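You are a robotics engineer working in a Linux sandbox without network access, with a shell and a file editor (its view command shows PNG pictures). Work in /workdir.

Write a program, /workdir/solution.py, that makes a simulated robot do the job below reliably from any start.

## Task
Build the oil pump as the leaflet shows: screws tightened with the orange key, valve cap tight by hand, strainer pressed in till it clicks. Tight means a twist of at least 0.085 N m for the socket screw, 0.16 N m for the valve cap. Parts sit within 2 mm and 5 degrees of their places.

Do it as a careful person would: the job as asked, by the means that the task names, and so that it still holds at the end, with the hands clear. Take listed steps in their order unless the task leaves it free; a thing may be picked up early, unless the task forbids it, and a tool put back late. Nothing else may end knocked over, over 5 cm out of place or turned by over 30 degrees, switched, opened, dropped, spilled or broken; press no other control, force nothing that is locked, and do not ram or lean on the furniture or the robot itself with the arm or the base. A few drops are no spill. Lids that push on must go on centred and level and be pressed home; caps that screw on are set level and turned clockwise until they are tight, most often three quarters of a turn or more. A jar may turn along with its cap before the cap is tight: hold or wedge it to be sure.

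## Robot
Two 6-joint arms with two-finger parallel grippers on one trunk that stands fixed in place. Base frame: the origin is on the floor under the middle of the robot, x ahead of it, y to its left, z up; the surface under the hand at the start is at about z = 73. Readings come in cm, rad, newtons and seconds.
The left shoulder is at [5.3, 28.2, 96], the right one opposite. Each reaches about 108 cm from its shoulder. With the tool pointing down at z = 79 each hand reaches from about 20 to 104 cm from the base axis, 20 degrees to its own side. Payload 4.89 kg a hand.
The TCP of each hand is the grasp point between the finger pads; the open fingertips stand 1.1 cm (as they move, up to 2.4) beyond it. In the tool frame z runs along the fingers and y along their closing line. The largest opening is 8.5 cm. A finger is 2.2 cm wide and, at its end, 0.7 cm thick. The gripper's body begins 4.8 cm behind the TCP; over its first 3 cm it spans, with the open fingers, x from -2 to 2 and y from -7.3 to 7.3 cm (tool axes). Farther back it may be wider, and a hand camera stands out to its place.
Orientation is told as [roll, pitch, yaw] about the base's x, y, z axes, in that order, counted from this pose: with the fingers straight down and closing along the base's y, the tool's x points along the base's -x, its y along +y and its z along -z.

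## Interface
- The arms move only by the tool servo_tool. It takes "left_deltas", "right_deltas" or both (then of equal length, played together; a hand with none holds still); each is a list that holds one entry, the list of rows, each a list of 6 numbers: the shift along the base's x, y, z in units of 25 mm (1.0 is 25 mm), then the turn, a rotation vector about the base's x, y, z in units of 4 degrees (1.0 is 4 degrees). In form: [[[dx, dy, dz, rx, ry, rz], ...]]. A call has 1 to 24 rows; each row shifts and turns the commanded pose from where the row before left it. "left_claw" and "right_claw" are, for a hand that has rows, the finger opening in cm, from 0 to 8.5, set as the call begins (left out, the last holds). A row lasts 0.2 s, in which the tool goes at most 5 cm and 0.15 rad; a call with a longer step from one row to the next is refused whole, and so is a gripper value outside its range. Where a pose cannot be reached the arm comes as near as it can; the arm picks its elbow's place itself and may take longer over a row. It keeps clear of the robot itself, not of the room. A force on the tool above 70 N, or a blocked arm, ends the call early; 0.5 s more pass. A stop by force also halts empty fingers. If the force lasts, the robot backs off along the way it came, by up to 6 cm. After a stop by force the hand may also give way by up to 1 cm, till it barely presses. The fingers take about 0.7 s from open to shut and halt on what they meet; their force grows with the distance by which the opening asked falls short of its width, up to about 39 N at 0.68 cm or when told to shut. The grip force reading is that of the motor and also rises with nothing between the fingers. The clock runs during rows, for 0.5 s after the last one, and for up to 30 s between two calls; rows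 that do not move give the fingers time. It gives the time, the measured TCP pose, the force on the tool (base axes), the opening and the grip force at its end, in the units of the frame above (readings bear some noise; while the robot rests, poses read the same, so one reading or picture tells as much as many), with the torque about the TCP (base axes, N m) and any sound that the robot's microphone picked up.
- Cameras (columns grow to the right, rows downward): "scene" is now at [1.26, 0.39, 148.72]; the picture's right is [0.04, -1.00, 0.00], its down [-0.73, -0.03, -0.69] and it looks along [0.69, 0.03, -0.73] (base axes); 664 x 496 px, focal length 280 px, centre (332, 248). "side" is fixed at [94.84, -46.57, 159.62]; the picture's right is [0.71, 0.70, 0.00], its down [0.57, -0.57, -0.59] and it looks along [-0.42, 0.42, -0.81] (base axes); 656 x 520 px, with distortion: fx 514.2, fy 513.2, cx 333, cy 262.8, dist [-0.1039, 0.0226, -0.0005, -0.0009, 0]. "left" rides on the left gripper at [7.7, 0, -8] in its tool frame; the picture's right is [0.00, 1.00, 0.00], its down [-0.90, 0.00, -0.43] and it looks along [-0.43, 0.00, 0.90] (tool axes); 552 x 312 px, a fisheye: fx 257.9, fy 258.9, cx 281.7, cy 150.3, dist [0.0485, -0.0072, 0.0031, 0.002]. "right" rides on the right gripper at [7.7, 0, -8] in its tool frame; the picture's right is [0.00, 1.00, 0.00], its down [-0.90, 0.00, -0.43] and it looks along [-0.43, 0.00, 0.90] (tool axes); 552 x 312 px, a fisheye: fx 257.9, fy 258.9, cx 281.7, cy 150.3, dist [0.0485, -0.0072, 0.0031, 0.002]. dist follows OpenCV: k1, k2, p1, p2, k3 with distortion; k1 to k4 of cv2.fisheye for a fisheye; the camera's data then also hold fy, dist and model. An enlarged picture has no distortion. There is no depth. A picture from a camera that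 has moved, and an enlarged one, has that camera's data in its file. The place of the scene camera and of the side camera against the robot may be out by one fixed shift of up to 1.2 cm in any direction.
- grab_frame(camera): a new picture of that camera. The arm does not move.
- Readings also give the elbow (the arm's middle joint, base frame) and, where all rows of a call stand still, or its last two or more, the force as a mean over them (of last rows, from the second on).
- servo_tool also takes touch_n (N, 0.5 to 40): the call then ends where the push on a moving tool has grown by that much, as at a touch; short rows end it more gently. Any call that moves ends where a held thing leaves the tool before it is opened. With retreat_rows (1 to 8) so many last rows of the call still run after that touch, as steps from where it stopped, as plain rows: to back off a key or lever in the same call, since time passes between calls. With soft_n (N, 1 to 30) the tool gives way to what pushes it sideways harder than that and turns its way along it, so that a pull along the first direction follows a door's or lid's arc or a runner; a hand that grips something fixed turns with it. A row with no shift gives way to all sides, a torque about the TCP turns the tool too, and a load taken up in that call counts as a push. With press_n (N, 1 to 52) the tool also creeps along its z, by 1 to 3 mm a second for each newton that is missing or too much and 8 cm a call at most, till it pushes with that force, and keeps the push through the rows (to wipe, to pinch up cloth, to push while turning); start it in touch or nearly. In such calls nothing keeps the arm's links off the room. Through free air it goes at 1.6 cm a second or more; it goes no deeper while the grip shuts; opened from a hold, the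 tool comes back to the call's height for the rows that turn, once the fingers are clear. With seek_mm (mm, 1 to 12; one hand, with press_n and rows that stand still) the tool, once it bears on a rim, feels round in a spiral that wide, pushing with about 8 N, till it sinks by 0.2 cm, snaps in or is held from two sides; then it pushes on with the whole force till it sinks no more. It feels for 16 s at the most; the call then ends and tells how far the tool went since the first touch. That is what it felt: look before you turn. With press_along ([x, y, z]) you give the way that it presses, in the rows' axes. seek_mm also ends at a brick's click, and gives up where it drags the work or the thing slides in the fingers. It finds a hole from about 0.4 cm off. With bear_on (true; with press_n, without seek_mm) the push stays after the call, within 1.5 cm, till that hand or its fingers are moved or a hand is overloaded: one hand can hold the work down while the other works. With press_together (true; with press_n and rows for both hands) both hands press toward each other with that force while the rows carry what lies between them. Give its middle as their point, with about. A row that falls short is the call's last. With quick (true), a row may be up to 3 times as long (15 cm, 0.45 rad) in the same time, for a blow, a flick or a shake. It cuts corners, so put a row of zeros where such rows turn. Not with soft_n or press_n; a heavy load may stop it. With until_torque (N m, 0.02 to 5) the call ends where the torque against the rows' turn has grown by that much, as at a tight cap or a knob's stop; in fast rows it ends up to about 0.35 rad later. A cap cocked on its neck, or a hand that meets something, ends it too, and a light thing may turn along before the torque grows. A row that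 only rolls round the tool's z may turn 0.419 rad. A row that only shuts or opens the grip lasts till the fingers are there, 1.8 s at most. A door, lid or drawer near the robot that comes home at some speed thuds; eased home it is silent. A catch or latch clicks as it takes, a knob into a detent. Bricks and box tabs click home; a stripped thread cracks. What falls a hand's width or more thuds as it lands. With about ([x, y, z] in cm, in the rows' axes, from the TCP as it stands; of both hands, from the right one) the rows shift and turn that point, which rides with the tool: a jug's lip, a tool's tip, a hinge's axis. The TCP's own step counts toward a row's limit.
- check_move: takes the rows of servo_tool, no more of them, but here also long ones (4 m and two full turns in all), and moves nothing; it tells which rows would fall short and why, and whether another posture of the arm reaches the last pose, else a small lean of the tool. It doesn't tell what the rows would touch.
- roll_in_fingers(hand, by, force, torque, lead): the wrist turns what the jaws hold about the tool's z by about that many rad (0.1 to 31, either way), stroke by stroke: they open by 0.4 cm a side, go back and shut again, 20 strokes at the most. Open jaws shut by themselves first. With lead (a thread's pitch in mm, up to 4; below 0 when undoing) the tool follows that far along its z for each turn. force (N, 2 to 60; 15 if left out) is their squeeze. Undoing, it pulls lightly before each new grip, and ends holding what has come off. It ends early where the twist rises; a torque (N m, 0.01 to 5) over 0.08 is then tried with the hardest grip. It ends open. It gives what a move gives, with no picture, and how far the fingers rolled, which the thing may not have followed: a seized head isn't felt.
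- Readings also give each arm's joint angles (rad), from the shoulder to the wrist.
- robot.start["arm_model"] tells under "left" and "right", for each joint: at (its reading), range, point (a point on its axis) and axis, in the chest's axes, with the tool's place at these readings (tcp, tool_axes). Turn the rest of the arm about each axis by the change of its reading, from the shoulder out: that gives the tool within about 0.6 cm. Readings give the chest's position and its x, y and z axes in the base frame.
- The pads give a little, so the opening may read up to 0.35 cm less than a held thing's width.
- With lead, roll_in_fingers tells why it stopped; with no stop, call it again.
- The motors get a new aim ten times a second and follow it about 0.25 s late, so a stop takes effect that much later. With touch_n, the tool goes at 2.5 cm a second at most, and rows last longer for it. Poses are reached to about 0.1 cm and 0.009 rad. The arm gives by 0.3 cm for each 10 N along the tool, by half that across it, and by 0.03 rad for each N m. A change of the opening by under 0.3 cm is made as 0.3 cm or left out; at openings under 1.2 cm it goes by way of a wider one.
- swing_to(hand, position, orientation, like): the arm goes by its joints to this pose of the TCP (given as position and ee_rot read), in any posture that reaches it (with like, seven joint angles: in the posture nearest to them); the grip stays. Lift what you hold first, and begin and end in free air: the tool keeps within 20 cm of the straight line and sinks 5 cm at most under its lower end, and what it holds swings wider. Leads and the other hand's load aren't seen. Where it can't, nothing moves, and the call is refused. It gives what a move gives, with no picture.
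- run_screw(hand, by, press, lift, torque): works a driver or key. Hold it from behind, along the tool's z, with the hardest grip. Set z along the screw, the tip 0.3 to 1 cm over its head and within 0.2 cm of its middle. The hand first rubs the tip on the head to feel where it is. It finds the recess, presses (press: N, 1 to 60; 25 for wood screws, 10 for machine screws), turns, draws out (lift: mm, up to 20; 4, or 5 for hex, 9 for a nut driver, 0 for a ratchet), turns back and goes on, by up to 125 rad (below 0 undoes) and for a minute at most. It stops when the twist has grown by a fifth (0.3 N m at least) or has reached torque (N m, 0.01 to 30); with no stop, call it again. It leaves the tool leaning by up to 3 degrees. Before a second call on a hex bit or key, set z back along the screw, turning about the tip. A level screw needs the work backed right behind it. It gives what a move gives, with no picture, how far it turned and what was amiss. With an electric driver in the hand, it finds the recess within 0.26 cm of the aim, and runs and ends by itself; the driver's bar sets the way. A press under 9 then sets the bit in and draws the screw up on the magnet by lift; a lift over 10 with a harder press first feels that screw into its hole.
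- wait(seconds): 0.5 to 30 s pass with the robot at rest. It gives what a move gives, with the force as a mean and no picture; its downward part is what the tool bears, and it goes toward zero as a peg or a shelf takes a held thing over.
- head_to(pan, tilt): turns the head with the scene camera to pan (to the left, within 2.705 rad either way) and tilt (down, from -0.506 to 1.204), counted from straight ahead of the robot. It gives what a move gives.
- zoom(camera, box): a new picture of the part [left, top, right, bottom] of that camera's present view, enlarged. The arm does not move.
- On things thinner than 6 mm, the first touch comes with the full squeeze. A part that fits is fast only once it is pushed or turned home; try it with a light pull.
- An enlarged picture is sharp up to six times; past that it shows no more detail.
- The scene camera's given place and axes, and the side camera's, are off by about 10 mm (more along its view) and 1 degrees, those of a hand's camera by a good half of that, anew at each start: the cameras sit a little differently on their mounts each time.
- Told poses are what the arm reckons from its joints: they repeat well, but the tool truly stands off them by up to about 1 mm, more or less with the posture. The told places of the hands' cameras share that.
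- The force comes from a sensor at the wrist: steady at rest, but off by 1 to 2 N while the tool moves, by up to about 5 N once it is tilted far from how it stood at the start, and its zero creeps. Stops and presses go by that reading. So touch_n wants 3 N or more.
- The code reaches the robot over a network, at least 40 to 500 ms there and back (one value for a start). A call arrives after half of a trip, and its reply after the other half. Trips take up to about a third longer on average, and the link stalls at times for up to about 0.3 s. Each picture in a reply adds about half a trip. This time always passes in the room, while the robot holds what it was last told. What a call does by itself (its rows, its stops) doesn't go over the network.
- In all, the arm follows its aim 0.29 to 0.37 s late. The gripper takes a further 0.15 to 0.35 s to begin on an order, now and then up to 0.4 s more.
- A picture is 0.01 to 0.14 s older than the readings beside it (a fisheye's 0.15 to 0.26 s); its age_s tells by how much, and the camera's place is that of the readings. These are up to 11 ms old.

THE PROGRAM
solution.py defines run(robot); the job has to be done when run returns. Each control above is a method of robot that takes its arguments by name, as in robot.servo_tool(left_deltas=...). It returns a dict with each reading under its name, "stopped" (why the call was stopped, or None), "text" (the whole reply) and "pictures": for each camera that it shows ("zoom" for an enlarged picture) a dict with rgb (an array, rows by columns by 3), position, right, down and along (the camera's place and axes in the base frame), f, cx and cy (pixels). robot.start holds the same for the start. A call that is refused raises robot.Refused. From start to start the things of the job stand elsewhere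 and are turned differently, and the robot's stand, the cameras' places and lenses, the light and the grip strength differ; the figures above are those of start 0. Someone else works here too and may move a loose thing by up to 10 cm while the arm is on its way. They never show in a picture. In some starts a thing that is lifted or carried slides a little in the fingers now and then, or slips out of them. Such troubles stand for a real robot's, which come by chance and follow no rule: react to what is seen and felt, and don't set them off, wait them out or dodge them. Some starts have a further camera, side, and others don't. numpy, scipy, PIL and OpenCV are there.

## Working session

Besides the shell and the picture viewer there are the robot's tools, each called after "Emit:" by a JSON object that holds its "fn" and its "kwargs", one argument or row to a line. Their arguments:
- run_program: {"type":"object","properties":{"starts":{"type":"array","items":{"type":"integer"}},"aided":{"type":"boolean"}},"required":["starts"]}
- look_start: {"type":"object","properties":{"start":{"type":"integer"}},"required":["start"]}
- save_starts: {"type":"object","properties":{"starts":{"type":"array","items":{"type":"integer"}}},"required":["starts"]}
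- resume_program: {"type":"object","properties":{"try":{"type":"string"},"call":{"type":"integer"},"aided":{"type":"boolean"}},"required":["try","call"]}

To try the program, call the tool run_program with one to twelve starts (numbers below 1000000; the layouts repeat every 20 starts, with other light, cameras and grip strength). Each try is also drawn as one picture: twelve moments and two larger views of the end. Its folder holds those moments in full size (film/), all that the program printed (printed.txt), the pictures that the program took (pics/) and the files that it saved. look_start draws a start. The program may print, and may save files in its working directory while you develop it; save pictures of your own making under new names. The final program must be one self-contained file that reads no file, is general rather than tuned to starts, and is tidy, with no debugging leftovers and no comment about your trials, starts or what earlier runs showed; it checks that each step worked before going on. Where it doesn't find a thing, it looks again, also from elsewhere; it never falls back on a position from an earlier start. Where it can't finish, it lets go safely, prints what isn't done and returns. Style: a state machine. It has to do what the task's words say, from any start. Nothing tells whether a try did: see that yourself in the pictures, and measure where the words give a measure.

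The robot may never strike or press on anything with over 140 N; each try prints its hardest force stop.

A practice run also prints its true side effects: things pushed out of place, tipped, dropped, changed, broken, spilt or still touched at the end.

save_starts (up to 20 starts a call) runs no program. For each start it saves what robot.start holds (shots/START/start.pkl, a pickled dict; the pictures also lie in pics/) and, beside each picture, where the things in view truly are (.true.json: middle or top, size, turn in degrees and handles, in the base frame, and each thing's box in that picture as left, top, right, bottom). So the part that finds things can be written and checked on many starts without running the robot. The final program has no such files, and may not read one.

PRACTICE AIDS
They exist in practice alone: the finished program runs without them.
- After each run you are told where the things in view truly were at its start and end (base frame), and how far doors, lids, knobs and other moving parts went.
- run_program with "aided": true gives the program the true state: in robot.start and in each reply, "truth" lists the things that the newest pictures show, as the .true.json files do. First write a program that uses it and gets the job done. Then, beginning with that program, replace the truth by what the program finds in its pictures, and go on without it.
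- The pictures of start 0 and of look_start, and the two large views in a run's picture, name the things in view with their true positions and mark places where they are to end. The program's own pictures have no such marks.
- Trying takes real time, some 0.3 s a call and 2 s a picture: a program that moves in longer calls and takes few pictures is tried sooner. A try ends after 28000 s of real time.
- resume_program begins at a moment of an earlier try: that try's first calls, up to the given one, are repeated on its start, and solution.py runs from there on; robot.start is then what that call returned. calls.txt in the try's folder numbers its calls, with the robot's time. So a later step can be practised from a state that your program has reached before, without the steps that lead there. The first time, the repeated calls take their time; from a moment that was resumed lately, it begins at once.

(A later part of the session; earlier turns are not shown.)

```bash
        points = points[self.bench.clearance(points, ['table'], 1.0) > 0.3]
        if not len(points):
            return points
        blockers = self.bench.around(body.middle, 10, ['table'])
        shown = np.array([view.shows(points, blockers) for view in views])
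        mat = np.array([view.sample(view.likeness('mat'), view.project(points)[None])[0] for view in views])
        return points[shown.any(0) & ((shown * mat).max(0) < 0.3)]

    def examine(self, name):
        """Looks closely at a noted part and notes its exact pose; returns what was seen, or None."""
        bench, kind, guess = self.bench, self.loose[name], self.bench.things[name]
        arms = bench.arms_for(guess.middle)
        views = next(filter(None, (bench.close_looks(arm, guess, guess.shape.reach + 2.5) for arm in arms)), None)
        if views is None:
            return None
        blockers, ground = self.blockers(guess.middle, [name]), max(TABLE_TOP, guess.bottom - 0.9)
        guesses = [guess, *scan(kind.shape, views, guess.middle, 0.4 * kind.shape.reach + 0.4, ground)]
        evidence, body = best_fit(guesses, views, 0.13 * kind.shape.reach, blockers)
        if body is None:
            return None
        if kind.name in LOOKALIKES:
            other = KINDS[LOOKALIKES[kind.name]]
            better, instead = recognise(other.shape, views, body.middle, 1.6, ground, blockers)
            if better > max(evidence + 0.04, other.sure) and not self.known(other):
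                self.note(other, settled(instead))
                return None
        bench.things[name] = body = settled(min(kind.twins(body), key=lambda twin: turn_between(twin.T, guess.T)))
        return Sighting(name, evidence, views, self.clutter(body, views))

    def candidates(self, kind, offset):
        """Names of what may be a part of this kind: the noted ones, then whatever fresh surveys show."""
        bench = self.bench
        yield from self.known(kind)
        last = self.last_places.get(kind, bench.middle)
        sectors = [bench.middle + (x, y, 0) for x, y in ((0, 26), (0, -26), (-18, 0), (-16, 40), (-16, -42))]
        for centre in [last + 2 * X, *sorted(sectors, key=lambda sector: np.linalg.norm(sector - last))]:
            _, views = bench.survey(bench.arms_for(centre)[0], centre + offset)
            found = self.spot(kind, views) if views else []
            if views and np.linalg.norm(centre - bench.things['pump'].middle) < 14:
                found = sorted(found + self.spot(kind, views, on_pump=True), key=lambda pair: -pair[0])
            found = [body for _, body in found
                     if not any(other is kind and np.linalg.norm(place - body.middle) < 0.8 for other, place in self.decoys)]
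            del views
            for body in found[:2]:
                if self.vacant(body):
                    yield self.note(kind, settled(body))

    def find(self, kind):
        """A sighting of a part of this kind; a doubtful one will do only if two searches show nothing better."""
        doubtful = []
        for offset in ((0, 0, 0), (7, -8, 0)):
            for name in self.candidates(kind, offset):
                before = self.bench.things[name]
                sighting = self.examine(name)
                if sighting and sighting.evidence > kind.sure:
                    return sighting
                if sighting:
                    doubtful.append((sighting.evidence, self.bench.things[name]))
                self.decoys.append((kind, before.middle))
                self.forget(name)
            self.decoys.clear()
        evidence, body = max(doubtful, key=lambda pair: pair[0], default=(0, None))
        sighting = evidence > 0.8 * kind.sure and self.examine(self.note(kind, body))
        if not sighting:
            raise NotFound(f'no {kind.name} is to be seen')
        return sighting

    def postpone(self, name):
        """Puts a part last among those of its kind."""
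        self.loose[name] = self.loose.pop(name)
E
cat > src/i_hands.py <<'E'


# ------------------------------------------------------------ handling parts

class Hands:
    """Takes, passes, measures and puts down parts."""

    def __init__(self, bench):
        self.bench = bench

    def meeting_place(self, forward, height):
        """A point over the free strip in front of the boards."""
        x, y, _ = self.bench.middle
        return np.array([max(x - 26 + forward, 40), y / 2, height])

    def close_on(self, arm, grip):
        """Shuts the fingers; the part becomes the arm's load if it is as wide as it should be."""
        width = arm.grip(0)
        if not grip.width - 0.3 < width < grip.width + 0.22:
            arm.grip(max(grip.opening, width + 0.6))
            raise Setback(f'the fingers shut to {width:.2f} cm instead of {grip.width:.2f} cm')
        x, _, z = apply(inv(arm.pose), grip.T[:3, 3])
        arm.load = grip.body.at(shift(x, 0, z) @ inv(grip.G))

    def take(self, arm, grip, views, blockers, wary):
        """Grips a part, after a last look at it."""
        bench, body = self.bench, grip.body
        bench.rest(bench.other(arm))
        bench.travel(arm, grip.T @ shift(z=-STANDOFF), grip.opening)
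        view = arm.close_view(body.middle, 1.5 * body.shape.reach)
        turn = 0.04 / body.shape.reach
        body, _ = fit(body, [view, view, *views], 0.18, blockers, give=(0.2, 0.2, 0.01, turn, turn, turn))
        if wary and fit(body, [view], 0.08, blockers)[1] < 0.2:
            raise Setback('the part is no longer where it was')
        grip = grip._replace(body=body)
        if bench.creep(arm, grip.T @ shift(z=-0.4), 5) > 0.2 or bench.creep(arm, grip.T, 4, 0.1) > 0.35:
            raise Setback('the fingers met something on their way to the part')
        self.close_on(arm, grip)

    def lift(self, arm):
        way = unit(Z - arm.pose[:3, 2])
        if self.bench.creep(arm, moved(arm.pose, (2 + 0.6 * arm.load.shape.reach) * way), 12) > 1:
            raise Setback('the part does not come free')

    def let_go(self, arm, back=4.0):
        """Opens the fingers and draws them off; returns the part as it was left."""
        part, arm.load = arm.held, None
        wanted = max(arm.opening, 0.4)
        play = max((0.6, 1.0, 1.4), key=lambda play: min(self.bench.room(arm, arm.pose, wanted + play), 0.2) + 0.01 * play)
        arm.grip(max(wanted + play, 1.3))
        self.bench.creep(arm, arm.pose @ shift(z=-back), 10)
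        return part

    def lay_down(self, arm):
        """Puts the load on a free place of the table; returns it as it lies."""
        bench, part = self.bench, arm.held
        ring = arc(0, 0, TABLE_TOP + 0.5, 2 + part.shape.reach, 1.0)[0]
        places = [bench.middle + (x, y, 0) for x in (-21, -25) for y in range(-24, 25, 6)]
        places.sort(key=lambda place: np.linalg.norm(place - part.middle) - 4 * min(
            bench.clearance(np.vstack([ring, ring * (0, 0, 1)]) + place * (1, 1, 0), ['table'], 5.0).min(), 5))
        bench.rest(bench.other(arm))
        for place, turn in itertools.product(places[:6], (0, 0.7, -0.7, 1.5, -1.5)):
            T = moved(turned(arm.pose, turn * Z, part.middle), place - part.middle)
            T = moved(T, (TABLE_TOP - bench.lowest(arm, T)) * Z)
            if bench.room(arm, moved(T, 1.5 * Z)) > 1.2:
                bench.travel(arm, moved(T, 1.5 * Z))
                bench.creep(arm, moved(T, -0.6 * Z), 4, 0.2)
                return self.let_go(arm)
        raise Setback('there is no free place to lay the part down')

    def sight_load(self, holder, views, aside):
        """The load in another camera's pictures, however it has slid between the pads; returns (evidence, body)."""
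        part, axes = holder.held, holder.pose[:3, :3]
        pads = apply(holder.pose, (fingertip(holder.opening) - 0.5) * Z)
        tilt = min(0.25, 0.7 / part.shape.reach)
        offsets = (0, -0.5, 0.5)
        guesses = [part.at(moved(turned(part.T, turn * tilt * axes[:, 1], pads), axes @ (x, 0, z)))
                   for x, z, turn in itertools.product(offsets, offsets, (0, -1, 1))]
        guesses += [part.at(turned(part.T, turn * tilt * axes[:, 1], pads)) for turn in (-4, -3, -2, 2, 3, 4)]
        guesses.append(part.at(moved(part.T, axes[:, 2])))
        return best_fit(guesses, views, 0.33, [holder.fingers], give=(0.3, aside, 0.3, 0.01, 0.15, 0.01), axes=axes)

    def measure(self, holder):
        """Shows the load to the other hand's camera from two opposite sides, and notes how it sits."""
        bench, watcher = self.bench, self.bench.other(holder)
        place = self.meeting_place(0, CRUISE + holder.load.shape.middle[2])
        for azimuth, pitch in itertools.product((1.1, 0.8, 1.4, 0.5), (0.65, 0.85)):
            way = bearing(-watcher.sign * azimuth)
            post = bench.facing(watcher, place, 28, frame(way * np.cos(pitch) - Z * np.sin(pitch), -Z))
            shows = [pose(axes, place - axes @ holder.load.middle)
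                     for axes in (frame(-Z, sign * np.cross(way, Z)) for sign in (-1, 1))]
            if (bench.room(watcher, post, alone=True) > 1.5
                    and all(bench.room(holder, T, alone=True) > 1.5 and bench.room_between(holder, T, post) > 2.5 for T in shows)):
                break
        else:
            raise Setback('the hands cannot face each other')
        bench.rest(watcher)
        found = []
        for T in sorted(shows, key=lambda T: -abs(holder.spin(T))):
            bench.travel(holder, T, low=bool(found))
            if not found:
                bench.travel(watcher, post, FULL_OPEN)
            view = watcher.close_view(holder.held.middle, holder.load.shape.reach + 2)
            evidence, part = self.sight_load(holder, [view], 0.02)
            found.append((evidence, part and inv(holder.pose) @ part.T))
        bench.rest(watcher)
        (worse, a), (better, b) = sorted(found, key=lambda pair: pair[0])
        if better < 0.3:
            raise Setback('the part cannot be made out in the hand')
        alike = worse > 0.3 and np.linalg.norm((a - b)[:3, 3]) < 0.6 and turn_between(a, b) < 0.1
        holder.load = holder.load.at(halfway(a, b) if alike else b)

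    def receiving_grips(self, taker, giver, kind, part, giver_T):
        """The ways for the other hand to take a held part by its top, as (cost, grip)."""
        width, tips = kind.top
        across = giver_T[:3, 1] @ part.T[:3, :3]
        square = np.arctan2(across[1], across[0]) if kind.shape.round else np.pi / 2
        quarters = range(0, 4, 1 if kind.shape.round else 2)
        for quarter, (play, cost), short in itertools.product(quarters, ((1.1, 0), (0.6, 0.3)), (0, 0.2)):
            G = pinch(width, (tips + short) * Z, -Z, bearing(square + quarter * np.pi / 2))
            grip = Grip(Style.TOP, part, G, width, width + play, 0)
            if all(self.bench.room(taker, grip.T @ shift(z=-back), grip.opening, alone=True) > 1.5 for back in (0, 10)):
                between = self.bench.room_between(taker, grip.T, giver_T, grip.opening)
                if between > 0.04:
                    yield cost + 3 * short + 0.5 * (quarter % 2) + 0.05 * abs(taker.spin(grip.T)) - 2 * min(between, 0.25), grip

    def meeting_pose(self, giver, kind):
        """The tool pose at which the giver best holds its load out to the other hand."""
        taker, load, plans = self.bench.other(giver), giver.load, []
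        for (forward, rise), azimuth, lean, twist in itertools.product(
                ((2, 7), (0, 12), (-4, 17)), (1.57, 1.25, 1.0), (0.8, 0.6, 1.0, 1.2), (0, 0.3, -0.3)):
            along = bearing(-giver.sign * azimuth, np.pi - lean)
            for camera in (-1, 1):
                axes = frame(along, camera * Z) @ rot(twist * Z)
                T = pose(axes, self.meeting_place(forward, TABLE_TOP + rise) - axes @ load.middle)
                if (axes @ load.axis)[2] > 0.2 and self.bench.room(giver, T, alone=True) > 1.5:
                    effort = 0.03 * rise + abs(twist) + 0.3 * abs(azimuth - 1.57) + abs(lean - 0.8)
                    plans += [(effort + cost, T) for cost, _ in self.receiving_grips(taker, giver, kind, load.at(T @ load.T), T)]
            if len(plans) > 20:
                break
        if not plans:
            raise Setback('the hands cannot meet')
        return min(plans, key=lambda plan: plan[0])[1]

    def hand_over(self, giver, kind):
        """Passes a part, held by its flank, to the other hand, which takes it by its top."""
        bench, taker = self.bench, self.bench.other(giver)

        def best_grip(part):
            options = list(self.receiving_grips(taker, giver, kind, part, giver.pose))
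            if not options:
                raise Setback('the part leaves the other hand no room')
            return min(options, key=lambda pair: pair[0])[1]

        bench.rest(taker)
        bench.travel(giver, self.meeting_pose(giver, kind))
        part, views = giver.held, []
        grip = best_grip(part)
        wide = max(grip.opening, 4)
        for offset in ((-1, -5, -9), (-1, 5, -9), (-7, 0, -10)):
            T = grip.T @ shift(*offset)
            if bench.room(taker, T, wide) > 1:
                bench.travel(taker, T, wide, low=bool(views))
                views.append(taker.close_view(part.middle, 2 + part.shape.reach))
        evidence, part = self.sight_load(giver, views, 0.15) if len(views) > 1 else (0, None)
        if evidence < 0.3:
            raise Setback('the part cannot be made out in the hand')
        giver.load = part.at(inv(giver.pose) @ part.T)
        grip = best_grip(part)
        bench.travel(taker, grip.T @ shift(z=-STANDOFF), grip.opening, low=True)
        views.append(taker.close_view(part.middle, 2 + part.shape.reach))
        part, _ = fit(part, views, 0.1, [giver.fingers], give=(0.2, 0.2, 0.2, 0.01, 0.05, 0.01), axes=giver.pose[:3, :3])
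        grip = grip._replace(body=part)
        if bench.creep(taker, grip.T, 4, 0.3) > 0.25:
            raise Setback('the hands met before the part was between the fingers')
        self.close_on(taker, grip)
        self.let_go(giver, 5.0)
        bench.rest(giver)
E
cat > src/j_fitter.py <<'E'


# ------------------------------------------------------------- fitting parts

SCREW_TORQUE = 0.16
CAP_TORQUE = 0.24
CAP_PITCH_MM = 1.5


class Way(enum.Enum):
    SLIDE = 'slides home'
    MESH = 'slides home once its teeth mesh'
    DRIVE = 'tightens a screw'
    SCREW_ON = 'is screwed on by hand'
    CLICK = 'is pressed till it clicks'


class Step(collections.namedtuple('Step', 'title kind way base at mouth rest home push')):
    """One step of the leaflet.

    at is the place on the base. The heights over the table are those of the part's lower end: where it
    first meets the base, where it rests when lowered, and where it ends. push is the force that seats it.
    """

    @property
    def turns_freely(self):
        return self.kind.shape.round or self.way is Way.DRIVE


STOW_KEY = Step('key back in its post', KINDS['key'], Way.SLIDE, 'post', (0, 0), 4.9, BOARD_TOP, BOARD_TOP, 0)
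STEPS = (
    Step('long gear', KINDS['long gear'], Way.MESH, 'pump', GEAR_SEATS[0], FACE, 2.0, 2.0, 6),
    Step('short gear', KINDS['short gear'], Way.MESH, 'pump', GEAR_SEATS[1], FACE, 2.0, 2.0, 6),
    *(Step(f'pin {n}', KINDS['pin'], Way.SLIDE, 'pump', at, FACE, 3.6, 3.6, 12) for n, at in enumerate(PIN_HOLES, 1)),
    Step('cover', KINDS['cover'], Way.SLIDE, 'pump', (0, 0), 8.4, FACE, FACE, 12),
    *(Step(f'screw {n}', KINDS['screw'], Way.SLIDE, 'pump', at, 5.4, 4.55, 4.55, 0) for n, at in enumerate(SCREW_HOLES, 1)),
    *(Step(f'screw {n} tight', KINDS['key'], Way.DRIVE, 'pump', at, 6.5, 5.65, 5.65, 10) for n, at in enumerate(SCREW_HOLES, 1)),
    STOW_KEY,
    Step('plunger', KINDS['plunger'], Way.SLIDE, 'pump', VALVE, 6.0, 2.8, 2.8, 0),
    Step('spring', KINDS['spring'], Way.SLIDE, 'pump', VALVE, 7.2, 4.2, 4.2, 0),
    Step('valve cap', KINDS['cap'], Way.SCREW_ON, 'pump', VALVE, 7.4, 5.8, 5.25, 8),
    Step('strainer', KINDS['strainer'], Way.CLICK, 'pump', INLET, 5.6, 5.45, 4.4, 0))


class Fitter:
    """Brings a held part to its place, fits it there and checks it."""

    def __init__(self, bench):
        self.bench, self.link = bench, bench.link
        self.turned = collections.Counter()

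    def place(self, step, height, yaw=0.0):
        """The step's part, upright over its place."""
        return Body(step.kind.shape, self.bench.things[step.base].T @ pose(rot(yaw * Z), (*step.at, height)))

    def offset(self, step, part):
        """Where a part's lower end is, counted from the table under its place."""
        return apply(inv(self.place(step, 0).T), part.T[:3, 3])

    def entered(self, step, part):
        x, y, z = self.offset(step, part)
        return step.way is not Way.DRIVE and np.hypot(x, y) < 0.3 and z < step.mouth - 0.4 and part.axis[2] > 0.99

    def fitted_parts(self):
        return [self.bench.things[name] for name in self.bench.fitted]

    def look_at_base(self, arm, step, blockers):
        """Corrects where the pump or the post stands; returns how well it was seen."""
        base = self.bench.things[step.base]
        view = arm.close_view(base.middle, 9 if step.base == 'pump' else 4)
        seen, agree = fit(base, [view], 0.3, blockers + self.fitted_parts(), give=(0.3, 0.3, 0.01, 1e-4, 1e-4, 0.02))
        if agree > 0.45:
            self.bench.place(step.base, seen)
        return agree

    def look_at_load(self, arm, step):
        """Corrects how the load sits by the hand's own camera; returns by how far, or infinity if it is not there."""
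        part, shape = arm.held, arm.load.shape
        view = arm.close_view(part.middle, shape.reach + 1.5)
        turn = 0.05 / shape.reach
        seen, agree = fit(part, [view], 0.3, give=(0.2, 0.05, 0.08, 0.3 * turn, turn, 0.01), axes=arm.pose[:3, :3],
                          about=(step.kind.top[1] + 0.4) * Z)
        if agree < 0.25:
            return np.inf
        arm.load = seen.at(inv(arm.pose) @ seen.T)
        return float(np.linalg.norm((seen.T - part.T)[:3, 3]))

    def offer(self, arm, step, tolerance):
        """Holds the load just over its place; tells whether it sat in the fingers as it was taken to."""
        bench = self.bench

        def tool(height, yaw):
            return self.place(step, height, yaw).T @ inv(arm.load.T)

        def worth(yaw):
            T = tool(step.rest, yaw)
            return min(bench.room(arm, T, arm.opening + 1, loaded=False, alone=True), 1) - 0.15 * abs(arm.spin(T))

        yaw = max(spread(0, 2 * np.pi, 0.18) if step.turns_freely else [0], key=worth)
        if worth(yaw) == -np.inf and step.kind.twin is not None:
            yaw = np.pi
        bench.rest(bench.other(arm))
        bench.travel(arm, tool(max(step.mouth + 1.5, CRUISE - TABLE_TOP + 0.5), yaw))
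        for height in (step.mouth + 0.7, step.mouth + 0.5):
            if self.look_at_base(arm, step, [arm.held]) <= 0.45 and step.base == 'pump':
                raise PumpMoved('the pump is not where it was')
            if self.look_at_load(arm, step) > tolerance:
                return False
            if bench.creep(arm, tool(height, yaw), 5) > 0.3:
                raise Setback('the part met something over its place')
        return True

    def push(self, arm, force, rows=3):
        self.link.play({arm: []}, rest=rows, press_n=force)

    def seek(self, arm):
        self.link.play({arm: []}, rest=3, press_n=8, seek_mm=3)

    def twist(self, arm, by):
        self.link.play({arm: arm.between(arm.pose, arm.pose @ pose(rot(by * Z)), turn=0.04)}, rest=2, press_n=4)

    def hop(self, arm, by):
        self.bench.creep(arm, moved(arm.pose, 0.35 * Z), 10)
        self.bench.creep(arm, arm.pose @ pose(rot(by * Z)), 10)

    def lower(self, arm, step):
        """Lowers the load till it rests in its place, feeling for the way in where it catches."""
        remedies = [self.seek, self.seek]
        if step.way is Way.MESH:
            twists = [functools.partial(self.twist, by=by) for by in (0.33, -0.66)]
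            remedies = [*twists, self.seek, *[functools.partial(self.hop, by=0.13)] * 5]
        for remedy in [*remedies, None]:
            above = self.offset(step, arm.held)[2] - step.rest
            self.bench.creep(arm, moved(arm.pose, -max(above + 0.25, 0.1) * Z), 4, 0.2)
            if self.offset(step, arm.held)[2] < step.rest + 0.35:
                break
            if remedy is None:
                raise Setback('the part does not go in')
            remedy(arm)
        if step.push:
            self.push(arm, step.push)

    def drive(self, arm, step):
        """Turns a screw for a while and draws the key out; tells whether the screw is tight."""
        reply = self.link.call('run_screw', hand=arm.side, by=45, press=step.push, lift=5, torque=SCREW_TORQUE)
        self.turned[step] += reply.get('turned', 0)
        stopped, depth = reply['stopped'] or '', self.offset(step, arm.held)[2]
        if self.bench.creep(arm, arm.pose @ shift(z=-1.6), 10, 0.3) > 0.5:
            raise Setback('the key sticks in the screw')
        if ('twist' in stopped or 'torque' in stopped) and (self.turned[step] > 24 or depth < step.home + 0.2):
            return True
        if stopped or reply.get('turned', 0) < 2:
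            raise Setback(f'the screw did not turn on: {stopped}')
        return False

    def screw_on(self, arm, step):
        """Turns the cap till it is tight; one that binds early is undone again."""
        def roll(by):
            return self.link.call('roll_in_fingers', hand=arm.side, by=by, force=15, torque=CAP_TORQUE,
                                  lead=np.sign(by) * CAP_PITCH_MM)

        for _ in range(4):
            reply = roll(16)
            self.turned[step] += reply.get('fingers rolled', 0)
            if reply['stopped']:
                break
        if 'twist' not in (reply['stopped'] or ''):
            raise Setback('the cap does not get tight')
        if self.turned[step] < 10:
            roll(-self.turned.pop(step) - 4)
            raise Setback('the cap binds on its thread')

    def press_in(self, arm, clicks):
        """Pushes ever harder till one more click is heard than so many; tells whether it was."""
        for force in (12, 19, 25):
            if self.link.clicks == clicks:
                self.push(arm, force, 5)
        return self.link.clicks > clicks

    def press_on(self, arm, step, clicks):
        """Pushes on the part's top with shut fingers."""
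        top = apply(self.place(step, step.rest).T, step.kind.shape.high[2] * Z)
        T = pose(arm.pose[:3, :3], top + fingertip(0) * Z)
        self.bench.creep(arm, moved(T, 1.5 * Z), 5)
        arm.grip(0)
        self.bench.creep(arm, moved(T, -1.5 * Z), 4, 0.2)
        for force in (25, 33, 42):
            if self.link.clicks == clicks:
                self.push(arm, force, 5)
        self.bench.creep(arm, moved(T, 4 * Z), 40)
        arm.grip(FULL_OPEN)
        return self.link.clicks > clicks

    def inspect(self, step, views):
        """The part as the pictures show it at or over its place; returns (evidence, body)."""
        guesses = [self.place(step, step.home + rise) for rise in (0, 0.5, 1.0, 1.6)]
        blockers = [self.bench.things[step.base], *self.fitted_parts()]
        return best_fit(guesses, views, 0.25, blockers, give=(0.05, 0.05, 0.3, 0.02, 0.02, 0.02))

    def at_home(self, step, part):
        x, y, z = self.offset(step, part)
        return np.hypot(x, y) < 0.25 and abs(z - step.home) < 0.3
E
cat > src/k_job.py <<'E'


# ------------------------------------------------------------- state machine

MOST_SETBACKS = 9
MOST_STATES = 90


class State(enum.Enum):
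    CALIBRATE = enum.auto()
    SURVEY = enum.auto()
    BEGIN_STEP = enum.auto()
    FIND = enum.auto()
    PICK = enum.auto()
    LAY_DOWN = enum.auto()
    HAND_OVER = enum.auto()
    MEASURE = enum.auto()
    FIND_PUMP = enum.auto()
    OFFER = enum.auto()
    FIT = enum.auto()
    CHECK = enum.auto()
    RECOVER = enum.auto()
    PARK = enum.auto()
    DONE = enum.auto()


class Job:
    """The state machine: each state is a method of its name, which returns the next state."""

    def __init__(self, robot):
        self.bench = Bench(robot)
        self.finder, self.hands, self.fitter = Finder(self.bench), Hands(self.bench), Fitter(self.bench)
        self.todo, self.undone = collections.deque(STEPS), []
        self.step = None
        self.setbacks, self.states = collections.Counter(), collections.Counter()
        self.whole_views = []
        self.sighting = None
        self.tried = []
        self.style = Style.TOP
        self.arm = self.bench.left
        self.measured = False
        self.felt_home = False
        self.regrips = 0
        self.post_seen = False

    def run(self):
        state = State.CALIBRATE
        while state is not State.DONE:
            self.states[self.step] += 1
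            try:
                if self.states[self.step] > MOST_STATES and state is not State.PARK:
                    state = self.give_up('it makes no headway')
                else:
                    state = getattr(self, state.name.lower())()
            except Exception as trouble:  # whatever goes wrong, the hands have to end safely
                state = self.after(trouble)

    def after(self, trouble):
        """The state that follows a setback."""
        print(f'{self.step.title if self.step else "looking round"}: {trouble}')
        self.setbacks[self.step] += 5 if isinstance(trouble, NotFound) else 1
        if self.setbacks[self.step] > MOST_SETBACKS:
            return self.give_up(trouble)
        if isinstance(trouble, PumpMoved):
            return State.FIND_PUMP
        return State.RECOVER if self.step else State.CALIBRATE

    def give_up(self, reason):
        """Drops the remaining steps, but for putting back the key if it is in hand."""
        print(f'Giving up: {reason}')
        self.undone += [step for step in self.todo if step not in self.undone]
        self.todo.clear()
        if self.arm.load and self.step.way is Way.DRIVE:
            self.undone = [step for step in self.undone if step is not STOW_KEY]
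            self.todo.append(STOW_KEY)
            self.step = STOW_KEY
            return State.RECOVER
        return State.PARK

    def end_step(self):
        self.todo.popleft()
        self.tried.clear()
        return State.BEGIN_STEP

    # ---- states

    def calibrate(self):
        bench = self.bench
        bench.things.clear()
        views = bench.overview(back=3 * (self.setbacks[None] % 3))
        bench.place('pump', bench.spot_pump(views))
        bench.chart(views)
        self.whole_views = [view.corrected(bench.calibrate(arm)) for arm, view in zip(bench.arms, views)]
        bench.chart(self.whole_views)
        return State.SURVEY

    def survey(self):
        bench, finder = self.bench, self.finder
        boards = {'cover board': ('cover', 'pin', 'screw'),
                  'gear board': ('long gear', 'short gear', 'plunger', 'spring', 'cap', 'strainer')}
        close = {}
        for arm, board in zip((bench.right, bench.left), boards):
            wide, close[board] = bench.survey(arm, bench.things[board].middle)
            self.whole_views += wide
        bench.chart(self.whole_views)
        self.whole_views = []
        for board in boards:
            bench.refine_board(board, close[board])
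        finder.loose.clear()
        finder.note(KINDS['key'], self.fitter.place(STOW_KEY, STOW_KEY.home))
        for board, names in boards.items():
            finder.take_stock(close.pop(board), names)
        return State.BEGIN_STEP

    def begin_step(self):
        if not self.todo:
            return State.PARK
        self.step = self.todo[0]
        self.measured = False
        if not self.arm.load:
            return State.FIND
        return State.MEASURE if self.step.way is Way.DRIVE else State.OFFER

    def find(self):
        self.sighting = None
        self.sighting = self.finder.find(self.step.kind)
        part = self.bench.things[self.sighting.name]
        if part.shape is KEY and not self.post_seen and part.axis[2] > 0.99:
            self.bench.place('post', Body(KEY_POST, pose(rot(heading(part.T) * Z), (*part.T[:2, 3], TABLE_TOP))))
            self.post_seen = True
        return State.PICK

    def choose_grip(self):
        """The arm and grip for the sighted part; after several misses it is first moved to a free place."""
        bench, step, (name, _, _, clutter) = self.bench, self.step, self.sighting
        styles = [Style.TOP, Style.FLANK, Style.ROUGH]
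        if len(self.tried) % 4 == 3:
            styles = [Style.TOP, Style.ROUGH, Style.FLANK]
        for style in styles:
            fixed = style is Style.TOP and step.kind.shape is COVER
            destination = self.fitter.place(step, step.home).T if fixed else None
            for arm in bench.arms_for(bench.things[name].middle):
                for grip in ranked_grips(bench, arm, name, step.kind, style, clutter, self.tried)[:120]:
                    for option in sorted((grip, grip.flipped()), key=lambda option: abs(arm.spin(option.T))):
                        if feasible(bench, arm, name, option, destination):
                            return arm, option
        self.finder.postpone(name)
        raise Setback('there is no room to grip the part')

    def pick(self):
        name, _, views, _ = self.sighting
        self.arm, grip = self.choose_grip()
        self.tried.append(grip.T)
        self.hands.take(self.arm, grip, views, self.finder.blockers(grip.body.middle, [name]), wary=len(self.tried) < 4)
        self.finder.forget(name)
        self.sighting, self.style, self.measured = None, grip.style, False
        if grip.style is Style.TOP and self.fitter.entered(self.step, self.arm.held):
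            return State.FIT
        self.hands.lift(self.arm)
        if grip.style is Style.TOP:
            return State.MEASURE if self.step.way is Way.DRIVE else State.OFFER
        return State.HAND_OVER if grip.style is Style.FLANK else State.LAY_DOWN

    def lay_down(self):
        self.finder.note(self.step.kind, self.hands.lay_down(self.arm))
        for name in self.finder.known(self.step.kind)[:-1]:
            self.finder.postpone(name)
        return State.FIND

    def hand_over(self):
        giver, taker = self.arm, self.bench.other(self.arm)
        try:
            self.hands.hand_over(giver, self.step.kind)
        finally:
            if taker.load:
                self.arm, self.style = taker, Style.TOP
        return State.MEASURE if self.step.way is Way.DRIVE else State.OFFER

    def measure(self):
        self.hands.measure(self.arm)
        self.measured = True
        load = self.arm.load
        tilt = angle(load.axis, -Z)
        if self.step.way is Way.DRIVE and (tilt > 0.035 or np.hypot(*load.T[:2, 3]) > 0.3) and self.regrips < 6:
            self.regrips += 1
            self.todo.appendleft(STOW_KEY)
            self.step = STOW_KEY
        return State.LAY_DOWN if tilt > 0.45 else State.OFFER

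    def find_pump(self):
        self.bench.find_pump(self.bench.other(self.arm))
        return State.OFFER if self.arm.load else State.FIND

    def offer(self):
        measured, self.measured = self.measured, False
        if self.fitter.offer(self.arm, self.step, np.inf if measured else 0.16):
            return State.FIT
        return State.MEASURE

    def fit(self):
        arm, step, fitter = self.arm, self.step, self.fitter
        if step.way is Way.DRIVE:
            return self.end_step() if fitter.drive(arm, step) else State.OFFER
        clicks = self.bench.link.clicks
        fitter.lower(arm, step)
        if step.way is Way.SCREW_ON:
            fitter.screw_on(arm, step)
        clicked = step.way is not Way.CLICK or fitter.press_in(arm, clicks)
        self.hands.let_go(arm)
        self.felt_home = clicked or fitter.press_on(arm, step, clicks)
        if not self.felt_home:
            self.finder.note(step.kind, fitter.place(step, step.home + 0.3))
            raise Setback('no click was heard')
        return State.CHECK

    def check(self):
        """Looks whether the part is home: with one picture, and in doubt from three sides."""
        arm, step, fitter = self.arm, self.step, self.fitter
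        felt_home, self.felt_home = self.felt_home, False
        home = fitter.place(step, step.home)
        evidence, part = 0.0, None
        if felt_home:
            fitter.look_at_base(arm, step, [home])
            top = apply(home.T, 0.8 * home.shape.high[2] * Z)
            evidence, part = fitter.inspect(step, [arm.close_view(top, home.shape.reach + 1.5)])
        if evidence < 0.4 or not fitter.at_home(step, part):
            evidence, part = fitter.inspect(step, self.bench.close_looks(arm, home, home.shape.reach + 3))
        seen = evidence > (0.2 if felt_home else 0.55)
        if seen and fitter.at_home(step, part) and (felt_home or step.way in (Way.SLIDE, Way.MESH)):
            if step is STOW_KEY:
                self.finder.note(step.kind, home)
            else:
                self.bench.fitted[step.title] = home.at(inv(self.bench.things['pump'].T) @ home.T)
                self.bench.place('pump', self.bench.things['pump'])
            return self.end_step()
        if seen:
            self.finder.note(step.kind, part)
        self.finder.last_places[step.kind] = home.middle
        raise Setback('the part is not at its place')

    def recover(self):
        """Frees the hands, finds out whether the part is still held, and goes on from there."""
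        bench, arm, step = self.bench, self.arm, self.step
        bench.link.call('wait', seconds=1)
        left_at = None
        for hand in bench.arms:
            if hand.load and (hand is not arm or not hand.holds):
                left_at, hand.load = hand.held, None
                hand.grip(max(hand.opening, 1.5))
        for hand in (bench.other(arm), arm):
            if bench.room(hand, hand.pose) < 1.5 and bench.creep(hand, hand.pose @ shift(z=-3), 12) > 2 and hand.load:
                left_at = self.hands.let_go(hand)
        if left_at:
            self.finder.last_places[step.kind] = left_at.middle
            over_place = np.hypot(*self.fitter.offset(step, left_at)[:2]) < 1.5
            return State.CHECK if over_place and step.way is not Way.DRIVE else State.FIND
        if not arm.load:
            return State.FIND
        again = self.setbacks[step] % 3 > 0
        if self.style is Style.TOP:
            return State.MEASURE if again or arm.load.shape is KEY else State.LAY_DOWN
        return State.HAND_OVER if self.style is Style.FLANK and again else State.LAY_DOWN

    def park(self):
        """Puts down what is still held, takes the hands clear and tells what is done."""
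        bench = self.bench
        for arm in sorted(bench.arms, key=lambda arm: bool(arm.load), reverse=True):
            with contextlib.suppress(Exception):
                if bench.room(arm, arm.pose) < 1.5:
                    bench.creep(arm, arm.pose @ shift(z=-4), 12)
                if arm.load and arm.holds:
                    self.hands.lay_down(arm)
            with contextlib.suppress(Exception):
                if arm.load:
                    bench.creep(arm, moved(arm.pose, (TABLE_TOP - bench.lowest(arm, arm.pose)) * Z), 4)
                    self.hands.let_go(arm, 8.0)
            with contextlib.suppress(Exception):
                bench.rest(arm)
        print('Not done: ' + ', '.join(step.title for step in self.undone) if self.undone else 'The pump is built.')
        return State.DONE


def run(robot):
    Job(robot).run()
E
python3 - <<'E'
def sub(path,a,b):
    s=open(path).read(); assert s.count(a)>=1,(path,a); open(path,'w').write(s.replace(a,b,1))
A='src/a_geometry.py'
sub(A,"import copy\n","import contextlib\nimport copy\n")
sub(A,'''    """A step did not work out; the message says how."""
''','''    """Something did not work out; the message says how."""


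class NotFound(Setback):
    """A part is nowhere on the table."""


class PumpMoved(Setback):
    """The pump has to be found anew."""
''')
D='src/d_arm.py'
sub(D,"SPIN_LIMIT = 2.98\n","SPIN_LIMIT = 2.98\nSTANDOFF = 3.5\n")
sub(D,"        self.load = None\n","        self.load, self.load_width = None, 0.0\n")
sub(D,'''    @property
    def held(self):''','''    @property
    def holds(self):
        """Whether the fingers are still shut on the load."""
        return bool(self.load) and abs(self.opening - self.load_width) < 0.3

    @property
    def held(self):''')
sub('src/i_hands.py',"        arm.load = grip.body.at(shift(x, 0, z) @ inv(grip.G))","        arm.load, arm.load_width = grip.body.at(shift(x, 0, z) @ inv(grip.G)), width")
E
./mk.sh && wc -l solution.py && python3 -m pyflakes solution.py 2>&1 | head; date
```

```text
2256 solution.py
python3.13: No module named pyflakes
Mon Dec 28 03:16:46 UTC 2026
```

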